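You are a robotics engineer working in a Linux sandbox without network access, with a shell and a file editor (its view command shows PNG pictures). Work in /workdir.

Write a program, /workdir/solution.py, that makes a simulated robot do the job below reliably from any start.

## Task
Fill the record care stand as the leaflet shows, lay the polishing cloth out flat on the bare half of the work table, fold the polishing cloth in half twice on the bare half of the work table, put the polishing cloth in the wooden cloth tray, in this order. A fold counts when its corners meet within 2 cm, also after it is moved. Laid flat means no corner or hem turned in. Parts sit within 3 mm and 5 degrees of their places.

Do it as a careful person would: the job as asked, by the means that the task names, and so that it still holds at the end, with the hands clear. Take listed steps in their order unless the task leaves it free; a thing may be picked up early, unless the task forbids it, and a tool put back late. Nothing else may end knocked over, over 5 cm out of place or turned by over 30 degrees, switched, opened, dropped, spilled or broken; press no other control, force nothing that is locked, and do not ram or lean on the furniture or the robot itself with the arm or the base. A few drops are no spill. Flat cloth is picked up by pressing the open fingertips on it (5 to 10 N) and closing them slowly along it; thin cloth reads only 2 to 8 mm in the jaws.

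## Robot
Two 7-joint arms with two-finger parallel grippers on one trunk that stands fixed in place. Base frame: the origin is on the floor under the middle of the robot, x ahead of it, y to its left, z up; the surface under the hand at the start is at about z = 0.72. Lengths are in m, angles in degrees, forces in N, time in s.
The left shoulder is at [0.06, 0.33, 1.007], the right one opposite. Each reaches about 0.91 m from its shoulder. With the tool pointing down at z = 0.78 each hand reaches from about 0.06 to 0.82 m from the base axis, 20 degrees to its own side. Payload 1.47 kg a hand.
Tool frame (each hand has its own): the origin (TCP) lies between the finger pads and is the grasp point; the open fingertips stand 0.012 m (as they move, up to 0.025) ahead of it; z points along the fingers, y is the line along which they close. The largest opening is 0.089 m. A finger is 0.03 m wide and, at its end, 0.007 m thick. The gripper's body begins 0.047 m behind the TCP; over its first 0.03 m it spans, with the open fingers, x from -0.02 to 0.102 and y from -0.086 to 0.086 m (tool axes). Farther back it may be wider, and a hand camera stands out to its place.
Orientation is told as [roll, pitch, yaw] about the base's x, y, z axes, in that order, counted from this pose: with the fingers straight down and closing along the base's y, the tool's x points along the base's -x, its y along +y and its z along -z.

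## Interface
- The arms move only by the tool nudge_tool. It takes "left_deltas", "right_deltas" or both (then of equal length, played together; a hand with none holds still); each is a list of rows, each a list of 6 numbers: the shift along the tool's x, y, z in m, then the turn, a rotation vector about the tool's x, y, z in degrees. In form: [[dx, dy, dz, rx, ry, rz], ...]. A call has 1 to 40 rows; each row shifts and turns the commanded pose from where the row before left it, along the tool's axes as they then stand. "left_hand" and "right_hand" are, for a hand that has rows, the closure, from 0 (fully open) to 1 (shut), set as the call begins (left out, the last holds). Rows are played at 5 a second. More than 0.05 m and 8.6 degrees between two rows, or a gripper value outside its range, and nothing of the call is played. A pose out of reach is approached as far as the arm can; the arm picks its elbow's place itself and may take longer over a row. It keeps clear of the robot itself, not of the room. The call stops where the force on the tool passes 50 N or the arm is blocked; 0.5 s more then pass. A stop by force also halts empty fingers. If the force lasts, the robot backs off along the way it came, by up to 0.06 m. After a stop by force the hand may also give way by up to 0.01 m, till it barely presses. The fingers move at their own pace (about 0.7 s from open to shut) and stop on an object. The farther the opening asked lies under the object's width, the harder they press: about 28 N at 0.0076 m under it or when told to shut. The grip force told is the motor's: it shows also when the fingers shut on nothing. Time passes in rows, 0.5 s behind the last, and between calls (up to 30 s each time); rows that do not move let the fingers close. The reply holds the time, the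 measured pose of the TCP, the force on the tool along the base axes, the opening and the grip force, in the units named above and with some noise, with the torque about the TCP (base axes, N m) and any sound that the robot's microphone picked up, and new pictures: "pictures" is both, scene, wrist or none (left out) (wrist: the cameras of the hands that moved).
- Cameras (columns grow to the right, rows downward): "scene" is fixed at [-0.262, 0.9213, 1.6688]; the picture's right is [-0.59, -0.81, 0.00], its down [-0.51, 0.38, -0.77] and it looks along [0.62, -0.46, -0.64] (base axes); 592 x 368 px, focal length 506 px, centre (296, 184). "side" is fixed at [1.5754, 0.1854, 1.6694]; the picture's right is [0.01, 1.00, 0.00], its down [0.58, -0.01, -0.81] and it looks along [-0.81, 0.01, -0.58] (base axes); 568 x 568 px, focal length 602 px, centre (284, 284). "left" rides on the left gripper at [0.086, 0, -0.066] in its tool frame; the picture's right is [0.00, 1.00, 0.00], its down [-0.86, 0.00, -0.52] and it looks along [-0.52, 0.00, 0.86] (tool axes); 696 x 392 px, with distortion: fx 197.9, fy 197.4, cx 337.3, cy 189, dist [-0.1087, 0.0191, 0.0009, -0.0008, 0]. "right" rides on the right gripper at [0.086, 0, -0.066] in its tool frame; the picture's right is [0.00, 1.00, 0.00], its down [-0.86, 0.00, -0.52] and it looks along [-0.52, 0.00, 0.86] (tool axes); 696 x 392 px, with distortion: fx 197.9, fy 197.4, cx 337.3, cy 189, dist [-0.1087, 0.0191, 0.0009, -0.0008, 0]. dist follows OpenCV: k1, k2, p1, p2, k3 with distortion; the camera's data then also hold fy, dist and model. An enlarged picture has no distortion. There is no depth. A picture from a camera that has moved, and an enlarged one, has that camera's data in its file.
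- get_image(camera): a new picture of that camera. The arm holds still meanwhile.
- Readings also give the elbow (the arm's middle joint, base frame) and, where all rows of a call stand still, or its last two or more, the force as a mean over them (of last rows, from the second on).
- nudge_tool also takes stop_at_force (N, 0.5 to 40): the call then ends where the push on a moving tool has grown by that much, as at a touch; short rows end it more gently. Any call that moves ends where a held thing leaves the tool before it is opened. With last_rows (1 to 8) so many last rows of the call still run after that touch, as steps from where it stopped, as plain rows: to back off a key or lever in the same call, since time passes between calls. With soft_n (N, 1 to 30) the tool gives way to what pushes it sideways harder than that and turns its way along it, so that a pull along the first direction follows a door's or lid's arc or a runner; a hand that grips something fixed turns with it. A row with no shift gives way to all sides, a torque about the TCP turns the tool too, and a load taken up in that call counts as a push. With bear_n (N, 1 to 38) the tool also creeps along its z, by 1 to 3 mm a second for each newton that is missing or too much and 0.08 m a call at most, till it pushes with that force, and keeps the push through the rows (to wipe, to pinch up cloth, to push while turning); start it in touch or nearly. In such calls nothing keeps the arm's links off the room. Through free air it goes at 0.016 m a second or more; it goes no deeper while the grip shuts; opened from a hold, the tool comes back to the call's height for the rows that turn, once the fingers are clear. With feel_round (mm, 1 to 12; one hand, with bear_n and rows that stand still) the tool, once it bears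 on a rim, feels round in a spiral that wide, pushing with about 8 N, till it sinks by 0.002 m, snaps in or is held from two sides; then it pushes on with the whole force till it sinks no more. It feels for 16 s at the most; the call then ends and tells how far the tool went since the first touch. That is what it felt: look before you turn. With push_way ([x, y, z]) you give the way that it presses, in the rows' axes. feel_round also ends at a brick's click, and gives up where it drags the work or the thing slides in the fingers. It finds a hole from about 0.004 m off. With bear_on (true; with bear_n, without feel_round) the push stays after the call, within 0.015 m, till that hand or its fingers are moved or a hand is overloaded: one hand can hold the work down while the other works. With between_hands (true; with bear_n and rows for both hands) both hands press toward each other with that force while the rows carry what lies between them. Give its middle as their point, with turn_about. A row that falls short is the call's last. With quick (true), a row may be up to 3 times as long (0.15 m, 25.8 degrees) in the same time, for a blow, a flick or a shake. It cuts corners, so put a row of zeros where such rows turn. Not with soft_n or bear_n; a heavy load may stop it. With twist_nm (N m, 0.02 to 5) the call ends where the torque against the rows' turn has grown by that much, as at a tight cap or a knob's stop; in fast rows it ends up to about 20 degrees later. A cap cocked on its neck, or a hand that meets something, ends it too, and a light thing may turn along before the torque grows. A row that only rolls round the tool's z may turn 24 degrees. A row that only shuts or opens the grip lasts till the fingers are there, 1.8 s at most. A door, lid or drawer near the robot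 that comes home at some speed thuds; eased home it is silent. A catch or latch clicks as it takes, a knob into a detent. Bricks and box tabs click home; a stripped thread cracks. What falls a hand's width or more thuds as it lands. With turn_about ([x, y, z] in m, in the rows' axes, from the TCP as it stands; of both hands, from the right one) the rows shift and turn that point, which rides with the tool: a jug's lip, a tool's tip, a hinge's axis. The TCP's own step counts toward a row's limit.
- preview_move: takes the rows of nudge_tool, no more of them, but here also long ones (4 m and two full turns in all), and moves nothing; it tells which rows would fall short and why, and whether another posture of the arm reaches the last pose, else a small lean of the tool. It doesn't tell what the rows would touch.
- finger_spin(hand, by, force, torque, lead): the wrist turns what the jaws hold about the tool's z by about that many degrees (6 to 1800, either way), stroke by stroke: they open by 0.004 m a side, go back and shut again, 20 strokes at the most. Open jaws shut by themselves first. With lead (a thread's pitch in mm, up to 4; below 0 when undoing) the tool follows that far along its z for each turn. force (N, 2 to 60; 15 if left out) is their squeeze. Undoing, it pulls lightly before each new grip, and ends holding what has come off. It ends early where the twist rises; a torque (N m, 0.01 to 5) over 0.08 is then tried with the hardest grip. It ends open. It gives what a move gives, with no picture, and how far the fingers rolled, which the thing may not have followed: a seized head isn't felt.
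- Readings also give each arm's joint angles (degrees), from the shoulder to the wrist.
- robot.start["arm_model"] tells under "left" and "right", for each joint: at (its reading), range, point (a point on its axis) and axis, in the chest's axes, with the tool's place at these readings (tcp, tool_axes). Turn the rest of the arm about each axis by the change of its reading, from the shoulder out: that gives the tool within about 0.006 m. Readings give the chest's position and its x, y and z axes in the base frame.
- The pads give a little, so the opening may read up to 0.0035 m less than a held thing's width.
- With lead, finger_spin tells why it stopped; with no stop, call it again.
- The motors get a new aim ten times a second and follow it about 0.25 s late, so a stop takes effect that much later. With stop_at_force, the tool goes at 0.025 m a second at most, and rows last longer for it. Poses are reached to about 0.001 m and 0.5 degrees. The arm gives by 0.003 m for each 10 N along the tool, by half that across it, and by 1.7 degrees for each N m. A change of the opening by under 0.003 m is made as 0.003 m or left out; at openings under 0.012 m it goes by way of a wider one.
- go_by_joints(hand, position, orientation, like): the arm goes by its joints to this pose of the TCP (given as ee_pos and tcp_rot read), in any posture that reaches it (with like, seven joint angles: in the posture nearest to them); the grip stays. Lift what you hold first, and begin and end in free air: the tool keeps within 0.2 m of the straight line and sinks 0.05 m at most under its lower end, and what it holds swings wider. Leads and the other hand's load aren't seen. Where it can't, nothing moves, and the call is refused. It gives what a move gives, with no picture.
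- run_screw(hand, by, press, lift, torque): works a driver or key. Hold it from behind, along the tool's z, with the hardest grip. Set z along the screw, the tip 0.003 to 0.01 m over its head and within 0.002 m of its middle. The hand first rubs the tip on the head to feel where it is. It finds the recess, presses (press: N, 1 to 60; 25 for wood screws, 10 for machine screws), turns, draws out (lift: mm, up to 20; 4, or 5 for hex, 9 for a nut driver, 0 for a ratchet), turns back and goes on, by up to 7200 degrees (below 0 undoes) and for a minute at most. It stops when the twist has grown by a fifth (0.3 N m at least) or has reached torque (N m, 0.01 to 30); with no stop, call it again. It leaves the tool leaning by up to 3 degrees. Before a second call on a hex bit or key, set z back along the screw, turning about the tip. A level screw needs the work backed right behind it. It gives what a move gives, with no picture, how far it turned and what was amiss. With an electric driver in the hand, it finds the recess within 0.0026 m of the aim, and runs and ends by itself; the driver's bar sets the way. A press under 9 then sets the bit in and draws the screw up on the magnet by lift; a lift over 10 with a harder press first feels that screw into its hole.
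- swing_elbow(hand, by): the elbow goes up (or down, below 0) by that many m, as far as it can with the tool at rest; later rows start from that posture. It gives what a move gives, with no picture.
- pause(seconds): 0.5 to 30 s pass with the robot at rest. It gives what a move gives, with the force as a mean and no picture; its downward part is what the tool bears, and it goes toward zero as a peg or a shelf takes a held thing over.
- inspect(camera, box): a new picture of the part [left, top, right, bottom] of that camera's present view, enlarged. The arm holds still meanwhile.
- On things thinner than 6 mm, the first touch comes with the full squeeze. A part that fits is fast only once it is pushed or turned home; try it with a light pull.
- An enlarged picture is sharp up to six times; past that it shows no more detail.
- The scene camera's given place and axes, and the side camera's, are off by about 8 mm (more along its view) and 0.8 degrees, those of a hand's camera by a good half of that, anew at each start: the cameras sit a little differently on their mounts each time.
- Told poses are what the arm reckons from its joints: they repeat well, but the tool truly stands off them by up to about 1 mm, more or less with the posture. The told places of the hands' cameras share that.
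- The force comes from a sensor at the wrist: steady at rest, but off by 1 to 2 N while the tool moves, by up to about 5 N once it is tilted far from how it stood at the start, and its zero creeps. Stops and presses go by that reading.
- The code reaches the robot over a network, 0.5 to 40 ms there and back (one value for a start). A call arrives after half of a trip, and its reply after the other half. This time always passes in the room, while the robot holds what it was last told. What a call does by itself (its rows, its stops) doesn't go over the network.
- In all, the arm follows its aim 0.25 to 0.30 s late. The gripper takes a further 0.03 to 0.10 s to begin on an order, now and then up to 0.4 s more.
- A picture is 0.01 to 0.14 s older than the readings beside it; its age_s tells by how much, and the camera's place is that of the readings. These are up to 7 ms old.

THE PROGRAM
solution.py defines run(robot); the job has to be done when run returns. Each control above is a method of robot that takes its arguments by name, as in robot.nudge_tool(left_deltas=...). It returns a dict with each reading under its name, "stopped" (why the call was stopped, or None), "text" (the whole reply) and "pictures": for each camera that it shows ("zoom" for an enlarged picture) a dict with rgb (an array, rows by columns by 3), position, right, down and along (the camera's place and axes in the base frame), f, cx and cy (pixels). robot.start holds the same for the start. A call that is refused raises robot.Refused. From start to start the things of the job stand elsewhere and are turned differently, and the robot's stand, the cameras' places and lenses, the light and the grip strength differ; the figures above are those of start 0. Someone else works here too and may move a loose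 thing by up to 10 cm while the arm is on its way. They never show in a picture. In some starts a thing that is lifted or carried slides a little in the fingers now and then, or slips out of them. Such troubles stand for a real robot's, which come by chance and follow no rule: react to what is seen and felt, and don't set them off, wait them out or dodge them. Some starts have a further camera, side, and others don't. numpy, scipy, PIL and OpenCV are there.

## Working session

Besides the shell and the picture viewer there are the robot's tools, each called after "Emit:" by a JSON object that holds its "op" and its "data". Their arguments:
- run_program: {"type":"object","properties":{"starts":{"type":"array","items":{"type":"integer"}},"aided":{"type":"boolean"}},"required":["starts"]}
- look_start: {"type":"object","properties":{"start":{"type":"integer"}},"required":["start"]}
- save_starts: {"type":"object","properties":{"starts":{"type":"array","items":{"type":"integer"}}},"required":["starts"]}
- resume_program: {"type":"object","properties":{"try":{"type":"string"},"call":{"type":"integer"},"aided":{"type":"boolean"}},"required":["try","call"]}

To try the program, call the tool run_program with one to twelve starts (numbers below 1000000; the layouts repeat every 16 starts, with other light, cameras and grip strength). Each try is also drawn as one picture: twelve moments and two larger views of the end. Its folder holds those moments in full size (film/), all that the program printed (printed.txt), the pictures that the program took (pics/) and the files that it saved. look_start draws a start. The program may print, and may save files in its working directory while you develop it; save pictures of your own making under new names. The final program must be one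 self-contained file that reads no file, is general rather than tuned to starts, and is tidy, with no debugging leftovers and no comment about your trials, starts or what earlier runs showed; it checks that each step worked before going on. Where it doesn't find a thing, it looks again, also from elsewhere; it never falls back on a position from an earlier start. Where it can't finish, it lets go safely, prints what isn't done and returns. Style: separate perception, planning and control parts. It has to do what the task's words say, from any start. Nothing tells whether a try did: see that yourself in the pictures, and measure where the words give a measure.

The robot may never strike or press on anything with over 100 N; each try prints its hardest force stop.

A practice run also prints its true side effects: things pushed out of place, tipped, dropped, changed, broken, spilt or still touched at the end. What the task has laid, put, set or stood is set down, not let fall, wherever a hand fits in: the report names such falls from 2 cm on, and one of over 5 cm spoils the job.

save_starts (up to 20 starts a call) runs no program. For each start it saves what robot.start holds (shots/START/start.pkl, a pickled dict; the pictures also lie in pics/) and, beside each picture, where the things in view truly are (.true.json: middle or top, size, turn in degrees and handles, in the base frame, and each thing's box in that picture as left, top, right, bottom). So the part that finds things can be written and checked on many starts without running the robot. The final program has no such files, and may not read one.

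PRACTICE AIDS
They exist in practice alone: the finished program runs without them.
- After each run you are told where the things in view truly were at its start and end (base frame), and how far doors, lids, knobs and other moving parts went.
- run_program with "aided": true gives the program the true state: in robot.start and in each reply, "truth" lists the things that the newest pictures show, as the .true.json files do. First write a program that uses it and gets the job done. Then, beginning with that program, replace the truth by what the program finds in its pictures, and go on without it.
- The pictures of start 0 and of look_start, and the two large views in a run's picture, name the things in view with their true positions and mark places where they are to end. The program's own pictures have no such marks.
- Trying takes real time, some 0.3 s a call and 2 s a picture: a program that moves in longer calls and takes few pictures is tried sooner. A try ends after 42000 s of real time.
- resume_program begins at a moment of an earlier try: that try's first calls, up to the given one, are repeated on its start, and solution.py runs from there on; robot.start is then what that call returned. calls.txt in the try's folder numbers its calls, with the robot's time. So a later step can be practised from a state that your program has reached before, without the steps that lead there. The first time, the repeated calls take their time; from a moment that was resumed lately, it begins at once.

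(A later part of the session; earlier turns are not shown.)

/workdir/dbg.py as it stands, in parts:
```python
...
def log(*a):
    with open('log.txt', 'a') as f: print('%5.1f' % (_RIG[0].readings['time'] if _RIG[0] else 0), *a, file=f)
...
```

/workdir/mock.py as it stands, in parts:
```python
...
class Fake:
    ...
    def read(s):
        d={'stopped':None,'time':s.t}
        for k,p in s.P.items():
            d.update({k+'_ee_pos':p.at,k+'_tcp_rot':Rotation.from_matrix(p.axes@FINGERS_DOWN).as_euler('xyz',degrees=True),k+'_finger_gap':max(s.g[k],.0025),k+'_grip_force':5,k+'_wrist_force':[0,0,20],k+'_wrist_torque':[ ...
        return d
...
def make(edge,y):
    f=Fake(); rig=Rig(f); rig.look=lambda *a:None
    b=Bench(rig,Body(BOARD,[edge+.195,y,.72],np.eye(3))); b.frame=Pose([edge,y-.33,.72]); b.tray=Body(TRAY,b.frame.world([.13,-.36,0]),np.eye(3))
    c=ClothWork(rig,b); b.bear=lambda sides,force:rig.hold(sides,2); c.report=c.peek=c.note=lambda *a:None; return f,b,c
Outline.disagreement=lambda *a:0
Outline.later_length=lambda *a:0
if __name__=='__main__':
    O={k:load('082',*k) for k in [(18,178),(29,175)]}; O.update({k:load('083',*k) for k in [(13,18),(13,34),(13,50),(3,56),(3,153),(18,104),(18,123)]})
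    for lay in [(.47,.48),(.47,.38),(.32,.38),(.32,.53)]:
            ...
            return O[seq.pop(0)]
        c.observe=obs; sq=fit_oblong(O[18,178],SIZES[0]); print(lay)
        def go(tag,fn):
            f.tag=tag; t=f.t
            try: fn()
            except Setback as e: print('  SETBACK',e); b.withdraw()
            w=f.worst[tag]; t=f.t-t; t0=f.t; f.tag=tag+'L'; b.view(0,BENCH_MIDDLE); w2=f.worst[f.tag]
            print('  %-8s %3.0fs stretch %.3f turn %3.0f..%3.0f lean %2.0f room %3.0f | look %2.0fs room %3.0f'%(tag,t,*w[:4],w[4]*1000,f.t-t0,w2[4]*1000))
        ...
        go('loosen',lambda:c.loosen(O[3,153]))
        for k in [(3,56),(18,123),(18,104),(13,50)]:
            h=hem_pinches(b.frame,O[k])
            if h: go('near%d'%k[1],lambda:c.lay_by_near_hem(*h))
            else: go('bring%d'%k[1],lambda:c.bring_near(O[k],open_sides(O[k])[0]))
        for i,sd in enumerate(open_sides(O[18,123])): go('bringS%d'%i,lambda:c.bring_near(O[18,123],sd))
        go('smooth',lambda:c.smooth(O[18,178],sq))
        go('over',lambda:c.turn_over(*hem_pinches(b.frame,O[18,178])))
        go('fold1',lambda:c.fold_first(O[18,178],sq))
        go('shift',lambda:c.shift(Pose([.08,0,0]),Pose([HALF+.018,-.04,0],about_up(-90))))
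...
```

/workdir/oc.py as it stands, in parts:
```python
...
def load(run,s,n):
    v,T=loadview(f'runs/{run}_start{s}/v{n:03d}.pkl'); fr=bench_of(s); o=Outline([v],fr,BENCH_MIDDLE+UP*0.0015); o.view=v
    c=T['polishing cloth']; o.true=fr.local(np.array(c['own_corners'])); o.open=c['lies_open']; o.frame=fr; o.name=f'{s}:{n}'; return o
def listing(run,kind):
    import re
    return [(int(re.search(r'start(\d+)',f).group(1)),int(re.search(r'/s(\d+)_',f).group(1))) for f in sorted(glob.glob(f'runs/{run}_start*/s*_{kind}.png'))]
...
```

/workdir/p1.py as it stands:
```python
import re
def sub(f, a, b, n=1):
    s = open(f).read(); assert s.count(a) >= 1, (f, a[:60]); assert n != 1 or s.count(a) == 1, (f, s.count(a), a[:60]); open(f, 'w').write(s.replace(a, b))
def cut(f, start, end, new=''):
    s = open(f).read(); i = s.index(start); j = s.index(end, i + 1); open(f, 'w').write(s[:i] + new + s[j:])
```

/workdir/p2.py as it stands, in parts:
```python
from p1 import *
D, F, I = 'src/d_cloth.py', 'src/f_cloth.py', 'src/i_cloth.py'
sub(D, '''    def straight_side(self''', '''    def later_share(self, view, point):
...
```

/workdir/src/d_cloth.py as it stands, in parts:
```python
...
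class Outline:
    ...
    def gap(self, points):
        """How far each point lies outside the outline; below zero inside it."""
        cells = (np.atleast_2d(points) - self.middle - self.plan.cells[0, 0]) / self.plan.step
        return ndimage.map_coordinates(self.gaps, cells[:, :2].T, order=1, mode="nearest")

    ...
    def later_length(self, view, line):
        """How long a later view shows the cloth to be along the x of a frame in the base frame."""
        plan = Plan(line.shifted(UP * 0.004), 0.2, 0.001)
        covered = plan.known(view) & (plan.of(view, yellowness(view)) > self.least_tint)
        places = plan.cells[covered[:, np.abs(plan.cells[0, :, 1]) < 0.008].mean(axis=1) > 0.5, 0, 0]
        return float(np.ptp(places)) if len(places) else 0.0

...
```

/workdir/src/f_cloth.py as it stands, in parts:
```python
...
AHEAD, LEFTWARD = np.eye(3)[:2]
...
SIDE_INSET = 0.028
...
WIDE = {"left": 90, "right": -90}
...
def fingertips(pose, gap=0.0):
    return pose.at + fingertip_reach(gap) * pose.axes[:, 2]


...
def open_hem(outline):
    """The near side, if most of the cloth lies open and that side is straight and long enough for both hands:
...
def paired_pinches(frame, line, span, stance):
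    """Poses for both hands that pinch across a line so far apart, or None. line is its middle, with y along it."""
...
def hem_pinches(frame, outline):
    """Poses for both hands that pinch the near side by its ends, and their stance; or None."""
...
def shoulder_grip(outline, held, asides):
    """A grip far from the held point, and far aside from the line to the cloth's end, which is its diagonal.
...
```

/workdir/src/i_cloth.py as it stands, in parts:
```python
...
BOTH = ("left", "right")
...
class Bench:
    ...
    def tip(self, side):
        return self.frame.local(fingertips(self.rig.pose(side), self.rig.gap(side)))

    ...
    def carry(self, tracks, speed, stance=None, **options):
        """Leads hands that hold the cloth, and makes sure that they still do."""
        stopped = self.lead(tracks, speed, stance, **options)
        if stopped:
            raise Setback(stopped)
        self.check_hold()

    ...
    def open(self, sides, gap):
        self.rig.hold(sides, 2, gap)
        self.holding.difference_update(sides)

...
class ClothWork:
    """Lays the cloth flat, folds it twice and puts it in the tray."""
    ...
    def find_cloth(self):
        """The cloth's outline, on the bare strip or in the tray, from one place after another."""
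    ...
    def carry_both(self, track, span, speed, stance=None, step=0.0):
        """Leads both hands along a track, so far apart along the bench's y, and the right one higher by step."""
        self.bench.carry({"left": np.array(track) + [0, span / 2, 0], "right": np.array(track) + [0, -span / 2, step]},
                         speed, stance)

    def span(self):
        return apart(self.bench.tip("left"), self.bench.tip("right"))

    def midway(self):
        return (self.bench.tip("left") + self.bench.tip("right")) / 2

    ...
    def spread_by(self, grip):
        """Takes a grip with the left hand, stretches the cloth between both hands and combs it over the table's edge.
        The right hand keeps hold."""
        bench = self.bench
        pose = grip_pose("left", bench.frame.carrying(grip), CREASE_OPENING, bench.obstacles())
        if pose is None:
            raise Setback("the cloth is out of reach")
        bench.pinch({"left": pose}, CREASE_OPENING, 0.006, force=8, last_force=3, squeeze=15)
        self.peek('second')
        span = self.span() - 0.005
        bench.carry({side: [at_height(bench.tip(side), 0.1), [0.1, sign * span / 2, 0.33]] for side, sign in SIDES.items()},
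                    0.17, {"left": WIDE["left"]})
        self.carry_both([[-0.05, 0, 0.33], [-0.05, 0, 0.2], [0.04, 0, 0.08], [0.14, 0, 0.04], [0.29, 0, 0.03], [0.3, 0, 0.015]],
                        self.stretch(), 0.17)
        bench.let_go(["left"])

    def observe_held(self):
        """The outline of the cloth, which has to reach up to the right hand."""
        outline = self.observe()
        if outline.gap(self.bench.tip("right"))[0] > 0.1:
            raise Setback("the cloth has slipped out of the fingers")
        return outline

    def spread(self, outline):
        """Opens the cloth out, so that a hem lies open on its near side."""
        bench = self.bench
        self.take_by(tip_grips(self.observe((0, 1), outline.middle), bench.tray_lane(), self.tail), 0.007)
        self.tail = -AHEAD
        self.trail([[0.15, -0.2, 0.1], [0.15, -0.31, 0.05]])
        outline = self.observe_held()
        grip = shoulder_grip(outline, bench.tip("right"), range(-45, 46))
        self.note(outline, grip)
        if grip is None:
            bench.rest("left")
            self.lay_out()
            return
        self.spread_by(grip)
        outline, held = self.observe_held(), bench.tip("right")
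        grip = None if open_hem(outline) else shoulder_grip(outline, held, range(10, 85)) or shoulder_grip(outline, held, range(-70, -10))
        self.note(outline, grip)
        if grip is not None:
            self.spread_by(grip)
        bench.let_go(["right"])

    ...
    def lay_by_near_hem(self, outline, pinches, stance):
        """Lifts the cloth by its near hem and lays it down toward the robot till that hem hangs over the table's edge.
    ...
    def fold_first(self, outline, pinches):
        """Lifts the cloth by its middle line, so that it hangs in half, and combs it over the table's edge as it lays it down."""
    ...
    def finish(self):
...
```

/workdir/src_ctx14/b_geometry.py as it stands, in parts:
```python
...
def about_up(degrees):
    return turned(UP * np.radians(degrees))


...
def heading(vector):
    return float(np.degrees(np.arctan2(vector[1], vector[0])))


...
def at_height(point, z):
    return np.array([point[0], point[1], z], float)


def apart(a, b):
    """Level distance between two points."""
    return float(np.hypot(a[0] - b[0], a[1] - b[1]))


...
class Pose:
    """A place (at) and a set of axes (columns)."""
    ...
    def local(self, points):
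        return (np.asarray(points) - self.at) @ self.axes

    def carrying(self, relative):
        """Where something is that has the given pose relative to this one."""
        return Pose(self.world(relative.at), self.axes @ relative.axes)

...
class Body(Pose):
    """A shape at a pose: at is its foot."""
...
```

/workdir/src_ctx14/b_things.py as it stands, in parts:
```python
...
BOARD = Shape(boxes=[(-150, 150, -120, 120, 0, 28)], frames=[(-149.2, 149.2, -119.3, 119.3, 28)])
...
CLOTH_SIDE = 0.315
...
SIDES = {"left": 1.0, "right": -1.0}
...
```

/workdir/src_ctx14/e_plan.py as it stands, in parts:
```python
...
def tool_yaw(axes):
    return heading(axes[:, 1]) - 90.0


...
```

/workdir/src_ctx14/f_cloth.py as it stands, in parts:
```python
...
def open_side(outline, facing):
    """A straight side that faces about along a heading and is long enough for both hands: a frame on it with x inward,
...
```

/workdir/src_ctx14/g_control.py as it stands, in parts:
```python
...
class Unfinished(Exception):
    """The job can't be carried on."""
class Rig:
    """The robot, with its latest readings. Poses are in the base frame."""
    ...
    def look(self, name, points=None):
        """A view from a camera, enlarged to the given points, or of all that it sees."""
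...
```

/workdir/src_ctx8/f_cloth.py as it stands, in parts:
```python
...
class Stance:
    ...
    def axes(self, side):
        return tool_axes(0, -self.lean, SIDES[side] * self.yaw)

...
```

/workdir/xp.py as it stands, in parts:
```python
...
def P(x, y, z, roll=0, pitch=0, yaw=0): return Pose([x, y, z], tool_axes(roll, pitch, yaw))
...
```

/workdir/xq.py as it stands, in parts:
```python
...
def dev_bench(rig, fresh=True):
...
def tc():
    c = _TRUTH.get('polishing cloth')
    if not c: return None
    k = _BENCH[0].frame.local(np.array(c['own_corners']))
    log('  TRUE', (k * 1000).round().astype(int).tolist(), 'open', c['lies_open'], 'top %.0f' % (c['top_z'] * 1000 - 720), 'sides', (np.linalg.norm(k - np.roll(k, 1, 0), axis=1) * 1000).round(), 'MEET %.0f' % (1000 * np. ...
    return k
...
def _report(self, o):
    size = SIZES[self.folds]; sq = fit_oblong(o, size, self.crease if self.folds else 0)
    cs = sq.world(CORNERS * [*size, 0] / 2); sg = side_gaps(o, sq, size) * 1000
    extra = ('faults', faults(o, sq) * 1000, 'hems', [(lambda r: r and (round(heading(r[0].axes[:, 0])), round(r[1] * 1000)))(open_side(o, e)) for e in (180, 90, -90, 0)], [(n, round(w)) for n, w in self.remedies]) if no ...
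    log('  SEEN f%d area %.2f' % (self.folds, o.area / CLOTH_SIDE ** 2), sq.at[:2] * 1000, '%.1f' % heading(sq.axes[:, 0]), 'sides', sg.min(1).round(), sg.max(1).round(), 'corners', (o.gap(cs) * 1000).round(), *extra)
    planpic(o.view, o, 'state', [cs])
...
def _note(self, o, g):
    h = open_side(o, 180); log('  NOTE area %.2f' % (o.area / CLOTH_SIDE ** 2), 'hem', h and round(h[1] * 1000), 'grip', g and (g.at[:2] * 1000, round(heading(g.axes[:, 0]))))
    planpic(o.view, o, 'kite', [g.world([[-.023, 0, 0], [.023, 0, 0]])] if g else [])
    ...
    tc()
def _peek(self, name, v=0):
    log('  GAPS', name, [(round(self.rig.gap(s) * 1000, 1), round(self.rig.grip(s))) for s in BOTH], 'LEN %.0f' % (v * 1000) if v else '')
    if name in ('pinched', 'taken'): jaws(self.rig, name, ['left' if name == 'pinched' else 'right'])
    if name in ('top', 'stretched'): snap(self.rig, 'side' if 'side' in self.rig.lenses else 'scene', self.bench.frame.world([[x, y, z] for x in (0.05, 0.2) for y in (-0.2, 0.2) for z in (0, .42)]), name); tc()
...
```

```bash
cd /workdir && cat > p3.py <<'E'
from p1 import *
sub('src/f_cloth.py', '> 34\n', '> 32\n')
X='xq.py'
sub(X, """'hems', [(lambda r: r and (round(heading(r[0].axes[:, 0])), round(r[1] * 1000)))(open_side(o, e)) for e in (180, 90, -90, 0)], [(n, round(w)) for n, w in self.remedies])""", """'hem', (lambda r: r and (round(heading(r[0].axes[:, 0])), round(r[1] * 1000)))(open_hem(o)), self.remedies)""")
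sub(X, "h = open_side(o, 180); log('  NOTE area %.2f' % (o.area / CLOTH_SIDE ** 2),", "h = open_hem(o); log('  NOTE area %.2f' % (o.area / CLOTH_SIDE ** 2), 'held %.0f' % (o.gap(self.bench.tip('right'))[0] * 1000),")
sub(X, "def _peek(self, name, v=0):\n", """def _peek(self, name, v=0, line=None):
    if name == 'tent':
        log('  TENT LEN %.0f' % (1000 * v.later_length(self.rig.look('left'), line.carrying(Pose(LEFTWARD * 0.05)))), 'line', self.bench.frame.local(line.at) * 1000); tc(); return
""")
E
python p3.py && cat > e2.py <<'E'
CAP = 480
_tns0 = ClothWork.take_next_step
def _capped(self):
    if self.rig.readings['time'] > CAP + (0, 90, 170)[self.folds]: self.report(self.find_cloth()); raise Unfinished('dev time cap')
    return _tns0(self)
ClothWork.take_next_step = _capped
_lit = lies_in_tray
def lies_in_tray(o, t):
    r = _lit(o, t)
    if r: log('  > INTRAY')
    return r and _RIG[0].readings['time'] > CAP - 140
def run(robot):
    rig = Rig(robot); b = dev_bench(rig, True); c = ClothWork(rig, b)
    try: c.finish(); log('FINISHED')
    except Unfinished as e: log('UNFINISHED', e)
    tc()
E
python - <<'E'
from p1 import *
cut('mock.py', "        for k in [(3,56)", "        go('smooth'", """        for k in [(3,56),(18,123),(18,104),(13,50)]:
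            h=hem_pinches(b.frame,O[k])
            if h: go('near%d'%k[1],lambda:c.lay_by_near_hem(O[k],*h))
""")
sub('mock.py', "c.fold_first(O[18,178],sq)", "c.fold_first(O[18,178],paired_pinches(b.frame,sq,CLOTH_SIDE-2*SIDE_INSET,WIDE))")
sub('mock.py', "Outline.later_length=lambda *a:0", "Outline.later_length=lambda *a:0\nOutline.later_share=lambda *a:1\nFake.Refused=KeyError")
sub('mock.py', "c.observe=obs;", "c.observe=c.observe_held=obs;")
sub('mock.py', "k+'_grip_force':5", "k+'_grip_force':25")
E
cat build.py lib.py | head -60; python build.py && python mock.py
```

```text
import glob,sys
# build.py final | build.py [extra files...]
parts=[open(f).read().strip('\n') for f in sorted(glob.glob('/workdir/src/*.py'))]
text='\n\n\n'.join(parts)+'\n'
if sys.argv[1:]!=['final']:
    for f in sys.argv[1:]: text+='\n\n'+open(f).read()
    text+=open('/workdir/dbg.py').read()
open('/workdir/solution.py','w').write(text); compile(text,'solution.py','exec'); print(len(text.splitlines()),'lines')
import glob,pickle,json,time,sys,os
for _f in sorted(glob.glob('/workdir/src/*.py')): exec(compile(open(_f).read(),_f,'exec'))
np.set_printoptions(precision=2,suppress=True,linewidth=170)
def draw(view,bs,k=1.0):
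    im=cv2.resize(view.rgb[...,::-1].astype(np.uint8),None,fx=k,fy=k,interpolation=cv2.INTER_CUBIC)
    for b in bs:
        m=EdgeMatches(view,b,[o for o in bs if o is not b],0.001)
        for u,w in zip(view.project(b.world(m.points)),m.weights): cv2.circle(im,tuple(int(x) for x in np.round((u+.5)*k-.5)),1 if k>1 else 0,(0,255,0) if w>.3 else (255,0,255),-1)
    return im
def undist(p):
    if 'dist' not in p: return p
    K=np.array([[p['f'],0,p['cx']-.5],[0,p['fy'],p['cy']-.5],[0,0,1]]); K2=K.copy(); K2[0,0]=K2[1,1]=p['f']*.88
    q=dict(p); q['rgb']=cv2.undistort(p['rgb'],K,np.array(p['dist']),None,K2); q['f']=K2[0,0]; return q
def loadview(f):
    z,name,mount,gains,hands,T=pickle.load(open(f,'rb')); c=Camera(); c.mount=mount; c.gains=gains
    scr=[Body(hand_shape(g,s!=name),a,R) for s,(a,R,g) in hands.items()]
    v=View(z,c,scr); v.hands=hands; return v,T
def truebody(shape,t): return Body(shape,[*t['centre'][:2],t['foot_top_z'][0]],about_up(t['yaw']+90))
def sheet(ims,cols,out='v/a.png'):
    h=max(i.shape[0] for i in ims);w=max(i.shape[1] for i in ims); M=np.zeros((h*((len(ims)+cols-1)//cols),w*cols,3),np.uint8)
    for k,i in enumerate(ims): M[k//cols*h:k//cols*h+i.shape[0],k%cols*w:k%cols*w+i.shape[1]]=i
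    cv2.imwrite(out,M)
def planview(f,c,half=0.19,step=0.0006,z=0.722,k=1.0,mount=None,corners=True):
    v,T=loadview(f)
    if mount is not None: v.camera.mount=np.array(mount)
    im,pl=plan_image(v,v.rgb,c,half,step,z); im=im[::-1,::-1,::-1].copy()
    if k!=1: m=cv2.GaussianBlur(im,(0,0),40); im=m+(cv2.GaussianBlur(im,(0,0),1.5)-m)*k
    im=np.clip(im,0,255).astype(np.uint8)
    if corners and 'polishing cloth' in T:
        for i,p in enumerate(T['polishing cloth']['own_corners']):
            u=(int((c[1]+half-p[1])/step),int((c[0]+half-p[0])/step)); cv2.circle(im,u,3,(0,0,255),1); cv2.putText(im,str(i),(u[0]+4,u[1]-4),0,.4,(255,0,0),1)
    return im
def drawplan(view,o,extra=(),k=1.0):
    im=o.plan.of(view,view.rgb)[...,::-1].astype(np.uint8).copy()
    U=lambda p:tuple(int(round(x)) for x in ((np.asarray(p)-o.middle-o.plan.cells[0,0])/o.plan.step)[1::-1])
    for p in o.points[::3]: cv2.circle(im,U(p),0,(255,0,255),-1)
    for p,d,a in o.spikes(): cv2.line(im,U(p),U(p+.02*d),(255,0,0),1)
    for poly in extra: cv2.polylines(im,[np.array([U(p) for p in poly])],True,(0,0,255),1)
    im=im[::-1,::-1]; return im[120:-130,110:-110].copy()
2260 lines
(0.47, 0.48)
  spread    94s stretch 0.635 turn  18..161 lean 38 room -12 | look  5s room 164
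[]
  loosen    26s stretch 0.619 turn  19..141 lean 37 room 9000 | look  4s room 9000
  near56    45s stretch 0.630 turn  20..133 lean 36 room  35 | look  5s room  40
  near123   54s stretch 0.630 turn  19..309 lean 32 room  35 | look  5s room  40
  smooth    27s stretch 0.631 turn  20..129 lean 24 room  40 | look  5s room  97
  over      23s stretch 0.626 turn  20..134 lean 18 room  38 | look  5s room  49
  fold1     26s stretch 0.628 turn  20..133 lean  3 room  38 | look  5s room  38
  shift     15s stretch 0.595 turn  20..200 lean  3 room 9000 | look  4s room 9000
  fold2     72s stretch 0.628 turn  20..311 lean  3 room  -1 | look  9s room 160
  settle    18s stretch 0.630 turn  19..124 lean 14 room 9000 | look  4s room 9000
  shift2    15s stretch 0.596 turn  20..202 lean  3 room 9000 | look  4s room 9000
  away      20s stretch 0.588 turn  19..207 lean  4 room 9000 | look  6s room 9000
(0.47, 0.38)
  spread    94s stretch 0.636 turn  20..120 lean 24 room -16 | look  5s room 164
[]
  loosen    26s stretch 0.626 turn  27..133 lean 26 room 9000 | look  4s room 9000
  near56    44s stretch 0.631 turn  28..123 lean 27 room  35 | look  5s room  40
  near123   54s stretch 0.631 turn  28..299 lean 24 room  35 | look  5s room  40
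  smooth    27s stretch 0.629 turn  28..120 lean 13 room  40 | look  5s room  97
  over      23s stretch 0.631 turn  28..125 lean  8 room  38 | look  5s room  42
  fold1     26s stretch 0.627 turn  28..124 lean  3 room  38 | look  5s room  38
  shift     15s stretch 0.628 turn  29..210 lean  3 room 9000 | look  4s room 9000
  fold2     73s stretch 0.630 turn  29..310 lean  3 room  -1 | look  9s room 160
  settle    19s stretch 0.630 turn  27..117 lean  4 room 9000 | look  4s room 9000
  shift2    15s stretch 0.629 turn  29..211 lean  3 room 9000 | look  4s room 9000
  away      21s stretch 0.621 turn  27..198 lean  4 room 9000 | look  6s room 9000
(0.32, 0.38)
  spread    93s stretch 0.627 turn  13..128 lean 15 room -14 | look  4s room 161
[]
  loosen    25s stretch 0.629 turn  35..139 lean  6 room 9000 | look  4s room 9000
  near56    44s stretch 0.619 turn  36..137 lean  3 room  35 | look  4s room  40
  near123   54s stretch 0.606 turn  35..312 lean  3 room  35 | look  4s room  40
  smooth    27s stretch 0.545 turn  36..131 lean  3 room  40 | look  4s room  97
  over      23s stretch 0.530 turn  36..140 lean  3 room  38 | look  4s room  38
  fold1     26s stretch 0.518 turn  36..139 lean  3 room  38 | look  4s room  38
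  shift     15s stretch 0.520 turn  36..219 lean  3 room 9000 | look  4s room 9000
  fold2     73s stretch 0.521 turn  36..325 lean  3 room  -1 | look  9s room 160
  settle    18s stretch 0.514 turn  35..124 lean  4 room 9000 | look  4s room 9000
  shift2    15s stretch 0.521 turn  36..219 lean  3 room 9000 | look  4s room 150
  away      21s stretch 0.514 turn  35..204 lean  4 room 9000 | look  6s room 9000
(0.32, 0.53)
  spread    92s stretch 0.625 turn  13..114 lean 25 room -14 | look  5s room 161
[]
  loosen    25s stretch 0.625 turn  18..149 lean 25 room 158 | look  4s room 9000
  near56    45s stretch 0.630 turn  19..150 lean 12 room  35 | look  5s room  40
  near123   54s stretch 0.629 turn  19..327 lean  8 room  35 | look  5s room  40
  smooth    27s stretch 0.613 turn  19..144 lean  3 room  40 | look  5s room  97
  over      23s stretch 0.606 turn  19..152 lean  3 room  38 | look  5s room  38
  fold1     26s stretch 0.542 turn  19..151 lean  3 room  38 | look  5s room  38
  shift     15s stretch 0.468 turn  20..201 lean  3 room 9000 | look  4s room 9000
  fold2     72s stretch 0.548 turn  20..330 lean  3 room  -1 | look  9s room 160
  settle    18s stretch 0.599 turn  18..136 lean  4 room 9000 | look  4s room 9000
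  shift2    15s stretch 0.468 turn  20..204 lean  3 room 9000 | look  4s room 9000
  away      20s stretch 0.465 turn  18..220 lean  4 room 9000 | look  6s room 9000
```

```bash
cd /workdir && cat > t7.py <<'E'
from oc import *
# distance from right tip to outline in kite pictures; open_hem on states
for s,n in listing('087','kite'):
    o=load('087',s,n); d=pickle.load(open(f'runs/087_start{s}/v{n:03d}.pkl','rb')); at,ax,g=d[4]['right']
    tip=o.frame.local(fingertips(Pose(at,ax))); tr=np.linalg.norm(o.true-tip,axis=1).min()
    print('%s %d/%d h%s'%(o.name,o.gap(tip)[0]*1000,tr*1000,int(bool(open_hem(o)))),end=' | ')
E
python t7.py
```

```text
1:33 -1/23 h0 | 1:55 27/23 h1 | 13:33 -10/35 h0 | 13:55 12/34 h1 | 13:163 -2/37 h0 | 13:182 12/37 h0 | 13:206 -9/35 h0 | 13:229 11/40 h0 | 18:52 -10/38 h0 | 18:74 20/39 h0 | 18:98 -10/34 h0 | 18:122 22/36 h1 | 25:33 -4/43 h0 | 25:52 12/39 h1 | 25:134 110/119 h0 | 25:155 241/305 h0 | 25:210 -10/20 h0 | 25:232 24/20 h0 | 27:35 -10/22 h0 | 27:58 23/15 h0 | 29:32 -5/34 h0 | 29:56 20/28 h1 | 3:58 -10/35 h0 | 3:83 14/24 h0 | 3:121 -17/83 h0 | 3:143 30/117 h0 | 3:164 -16/36 h0 | 3:187 28/36 h0 | 30:35 -4/25 h0 | 30:57 73/25 h0 | 30:95 150/224 h0 | 30:120 275/280 h0 | 32:36 -10/30 h0 | 32:58 13/29 h1 | 4:56 -12/37 h0 | 4:80 -10/34 h0 | 4:99 46/22 h1 | 5:35 29/22 h0 | 5:57 14/23 h1 | 5:202 -19/26 h0 | 5:227 17/25 h1 | 7:33 -1/31 h0 | 7:59 31/24 h0 | 7:145 -10/127 h0 | 7:163 16/101 h1 | 
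```

```bash
cd /workdir && sed -i 's/\[0\] > 0.1:/[0] > 0.09:/' src/i_cloth.py && cat > t8.py <<'E'
from mock import *
# hand clearance through spread_by for all kites of 087, from the real hand pose
for s,n in listing('087','kite'):
    o=load('087',s,n); d=pickle.load(open(f'runs/087_start{s}/v{n:03d}.pkl','rb'))
    f,b,c=make(.4,.4); b.frame=o.frame; B=pickle.load(open('cache/bench%d.pkl'%s,'rb')); b.board=Body(BOARD,B[0],B[1])
    for k in BOTH: f.P[k]=Pose(*d[4][k][:2]); f.g[k]=0
    c.rig.readings.update(f.read()); b.holding={'right'}; held=b.tip('right')
    if o.gap(held)[0]>.09 or (held[0]>.2 and open_hem(o)): continue
    g=shoulder_grip(o,held,range(-45,46)) if held[0]<.2 else shoulder_grip(o,held,range(10,85)) or shoulder_grip(o,held,range(-70,-10))
    if g is None: print(o.name,'none'); continue
    on=f.nudge_tool; tr=[]
    def nt(**a):
        f.tag='c%d'%len(tr); r=on(**a); tr.append(f.worst[f.tag][4]); return r
    f.nudge_tool=nt
    try: c.spread_by(g); e=''
    except Setback as x: e=str(x)
    print(o.name,'2nd' if held[0]>.2 else '1st','d %.0f az %.0f'%(apart(g.at,held)*1000,heading(g.at-held)%360),'ryaw %.0f'%tool_yaw(d[4]['right'][1]),'room',[int(min(t,.999)*1000) for t in tr[:1]+tr[-6:]],e)
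E
python t8.py
```

```text
1:33 1st d 230 az 98 ryaw -42 room [46, 48, 40, 62, 148, 152, 153] 
13:33 1st d 195 az 77 ryaw -47 room [28, 28, 24, 29, 139, 139, 139] 
13:163 1st d 230 az 70 ryaw -6 room [62, 62, 54, 62, 165, 165, 165] 
13:182 2nd d 270 az 92 ryaw -6 room [80, 101, 96, 102, 165, 165, 165] 
13:206 1st d 210 az 89 ryaw -261 room [38, 38, 33, 40, 162, 162, 162] 
13:229 2nd d 180 az 137 ryaw -261 room [12, 12, -5, 10, 162, 162, 162] 
18:52 1st d 180 az 92 ryaw -14 room [14, 14, 9, 14, 165, 165, 165] 
18:74 2nd d 180 az 90 ryaw -14 room [14, 14, 9, 14, 165, 165, 165] 
18:98 1st d 245 az 102 ryaw -17 room [76, 76, 72, 78, 166, 166, 166] 
25:33 1st d 230 az 83 ryaw -43 room [63, 63, 56, 60, 146, 146, 146] 
25:210 1st d 230 az 90 ryaw -16 room [62, 62, 57, 63, 166, 166, 166] 
25:232 2nd d 245 az 100 ryaw -16 room [67, 76, 72, 77, 166, 166, 166] 
27:35 1st d 235 az 69 ryaw -43 room [72, 73, 59, 63, 146, 155, 155] 
27:58 2nd d 180 az 137 ryaw -42 room [7, 12, -16, 15, 147, 157, 157] 
29:32 1st d 245 az 81 ryaw -44 room [77, 77, 64, 68, 144, 144, 144] 
3:58 1st d 200 az 75 ryaw -16 room [31, 31, 26, 33, 166, 173, 173] 
3:83 2nd d 180 az 155 ryaw -13 room [13, 12, -16, 14, 165, 172, 172] 
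3:121 1st d 185 az 74 ryaw -141 room [27, 27, -6, 20, 152, 154, 153] 
3:143 none
3:164 1st d 255 az 80 ryaw -154 room [88, 88, 81, 87, 165, 172, 172] 
3:187 2nd d 225 az 124 ryaw -154 room [52, 52, 45, 57, 165, 172, 172] 
30:35 1st d 190 az 73 ryaw -41 room [22, 22, 16, 25, 150, 150, 150] 
30:57 2nd d 260 az 94 ryaw -41 room [40, 62, 63, 86, 150, 150, 150] 
32:36 1st d 180 az 77 ryaw -40 room [11, 11, 8, 14, 151, 151, 151] 
4:56 none
4:80 1st d 225 az 114 ryaw -29 room [39, 39, 26, 57, 165, 165, 165] 
5:35 1st d 260 az 96 ryaw -73 room [39, 39, 34, 40, 113, 113, 113] 
5:202 1st d 185 az 82 ryaw 9 room [18, 18, 11, 17, 165, 165, 165] 
7:33 1st d 190 az 77 ryaw -40 room [22, 22, 18, 25, 151, 160, 160] 
7:59 2nd d 255 az 97 ryaw -39 room [69, 86, 81, 86, 153, 162, 162] 
7:145 1st d 255 az 103 ryaw -4 room [87, 87, 81, 87, 165, 170, 170] 
```

```bash
cd /workdir && cat > p4.py <<'E'
from p1 import *
I='src/i_cloth.py'
sub(I, '''        span = self.span() - 0.005
        bench.carry({side: [at_height(bench.tip(side), 0.1), [0.1, sign * span / 2, 0.33]] for side, sign in SIDES.items()},
                    0.17, {"left": WIDE["left"]})
''', '''        middles = np.linspace(at_height(self.midway(), 0.1), [0.1, 0, 0.33], 3)
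        ways = np.linspace(heading(bench.tip("left") - bench.tip("right")) % 360, 90, 3)
        arms = np.array([about_up(way)[:, 0] for way in ways]) * (self.span() - 0.003) / 2
        bench.carry({side: middles + sign * arms for side, sign in SIDES.items()}, 0.17, {"left": WIDE["left"]})
''')
sub(I, 'range(10, 85)', 'range(10, 100)')
E
python p4.py && sed -i 's/range(10,85)/range(10,100)/' t8.py && python t8.py | awk '{print}' | grep "2nd\|3:121\|32:36" && python build.py xp.py xq.py e2.py
```

```text
13:182 2nd d 270 az 92 ryaw -6 room [80, 101, 98, 104, 165, 165, 165] 
13:229 2nd d 180 az 137 ryaw -261 room [12, 12, 1, 12, 162, 162, 162] 
18:74 2nd d 180 az 90 ryaw -14 room [14, 14, 10, 16, 165, 165, 165] 
25:232 2nd d 245 az 100 ryaw -16 room [67, 76, 72, 80, 166, 166, 166] 
27:58 2nd d 180 az 137 ryaw -42 room [7, 12, -16, 16, 147, 157, 157] 
3:83 2nd d 180 az 155 ryaw -13 room [13, 12, -13, 16, 165, 172, 172] 
3:121 1st d 185 az 74 ryaw -141 room [27, 27, -7, 22, 152, 154, 153] 
3:187 2nd d 225 az 124 ryaw -154 room [52, 52, 51, 60, 165, 172, 172] 
30:57 2nd d 260 az 94 ryaw -41 room [40, 62, 63, 87, 150, 150, 150] 
32:36 1st d 180 az 77 ryaw -40 room [11, 11, 7, 16, 151, 151, 151] 
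7:59 2nd d 255 az 97 ryaw -39 room [69, 86, 75, 87, 153, 162, 162] 
2430 lines
```

```bash
cd /workdir && cat > p5.py <<'E'
from p1 import *
I='src/i_cloth.py'
sub(I, '''        middles = np.linspace(at_height(self.midway(), 0.1), [0.1, 0, 0.33], 3)
''', '''        middles = np.linspace(at_height(self.midway(), 0.1), [0.1, 0, 0.3], 3)
''')
sub(I, '''for side, sign in SIDES.items()}, 0.17, {"left": WIDE["left"]})
''', '''for side, sign in SIDES.items()}, 0.17, rest=0)
        self.carry_both([[0.1, 0, 0.33]], self.span(), 0.17, {"left": WIDE["left"]})
''')
E
python p5.py && python t8.py
```

```text
1:33 1st d 230 az 98 ryaw -42 room [46, 46, 59, 64, 148, 152, 153] 
13:33 1st d 195 az 77 ryaw -47 room [28, 12, 14, 30, 139, 139, 139] 
13:163 1st d 230 az 70 ryaw -6 room [62, 56, 57, 64, 165, 165, 165] 
13:182 2nd d 270 az 92 ryaw -6 room [80, 98, 98, 104, 165, 165, 165] 
13:206 1st d 210 az 89 ryaw -261 room [38, 35, 35, 41, 162, 162, 162] 
13:229 2nd d 180 az 137 ryaw -261 room [12, 1, 4, 12, 162, 162, 162] 
18:52 1st d 180 az 92 ryaw -14 room [14, 9, 10, 16, 165, 165, 165] 
18:74 2nd d 180 az 90 ryaw -14 room [14, 10, 10, 16, 165, 165, 165] 
18:98 1st d 245 az 102 ryaw -17 room [76, 72, 73, 81, 166, 166, 166] 
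25:33 1st d 230 az 83 ryaw -43 room [63, 50, 57, 62, 146, 146, 146] 
25:210 1st d 230 az 90 ryaw -16 room [62, 59, 59, 65, 166, 166, 166] 
25:232 2nd d 245 az 100 ryaw -16 room [67, 72, 73, 80, 166, 166, 166] 
27:35 1st d 235 az 69 ryaw -43 room [72, 54, 60, 64, 146, 155, 155] 
27:58 2nd d 180 az 137 ryaw -42 room [7, 3, 10, 16, 147, 157, 157] 
29:32 1st d 245 az 81 ryaw -44 room [77, 58, 59, 71, 144, 144, 144] 
3:58 1st d 200 az 75 ryaw -16 room [31, 26, 28, 35, 166, 173, 173] 
3:83 2nd d 180 az 155 ryaw -13 room [13, 2, 8, 16, 165, 172, 172] 
3:121 1st d 185 az 74 ryaw -141 room [27, 19, 16, 22, 152, 154, 153] 
3:143 none
3:164 1st d 255 az 80 ryaw -154 room [88, 82, 82, 89, 165, 172, 172] 
3:187 2nd d 225 az 124 ryaw -154 room [52, 49, 52, 60, 165, 172, 172] 
30:35 1st d 190 az 73 ryaw -41 room [22, 17, 18, 27, 150, 150, 150] 
30:57 2nd d 260 az 94 ryaw -41 room [40, 64, 83, 87, 150, 150, 150] 
32:36 1st d 180 az 77 ryaw -40 room [11, 8, 9, 16, 151, 151, 151] 
4:56 none
4:80 1st d 225 az 114 ryaw -29 room [39, 37, 52, 60, 165, 165, 165] 
5:35 1st d 260 az 96 ryaw -73 room [39, 35, 36, 42, 113, 113, 113] 
5:202 1st d 185 az 82 ryaw 9 room [18, 12, 13, 20, 165, 165, 165] 
7:33 1st d 190 az 77 ryaw -40 room [22, 18, 19, 27, 151, 160, 160] 
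7:59 2nd d 255 az 97 ryaw -39 room [69, 81, 83, 87, 153, 162, 162] 
7:145 1st d 255 az 103 ryaw -4 room [87, 81, 82, 89, 165, 170, 170] 
```

```bash
cd /workdir && python build.py xp.py xq.py e2.py && python mock.py | head -13 && rm -f STOPFILE && cp -r src src_090
```

```text
2431 lines
(0.47, 0.48)
  spread    97s stretch 0.635 turn  18..161 lean 38 room  14 | look  5s room 164
[]
  loosen    26s stretch 0.619 turn  19..141 lean 37 room 9000 | look  4s room 9000
  near56    45s stretch 0.630 turn  20..133 lean 36 room  35 | look  5s room  40
  near123   54s stretch 0.630 turn  19..309 lean 32 room  35 | look  5s room  40
  smooth    27s stretch 0.631 turn  20..129 lean 24 room  40 | look  5s room  97
  over      23s stretch 0.626 turn  20..134 lean 18 room  38 | look  5s room  49
  fold1     26s stretch 0.628 turn  20..133 lean  3 room  38 | look  5s room  38
  shift     15s stretch 0.595 turn  20..200 lean  3 room 9000 | look  4s room 9000
  fold2     72s stretch 0.628 turn  20..311 lean  3 room  -1 | look  9s room 160
  settle    18s stretch 0.630 turn  19..124 lean 14 room 9000 | look  4s room 9000
  shift2    15s stretch 0.596 turn  20..202 lean  3 room 9000 | look  4s room 9000
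```

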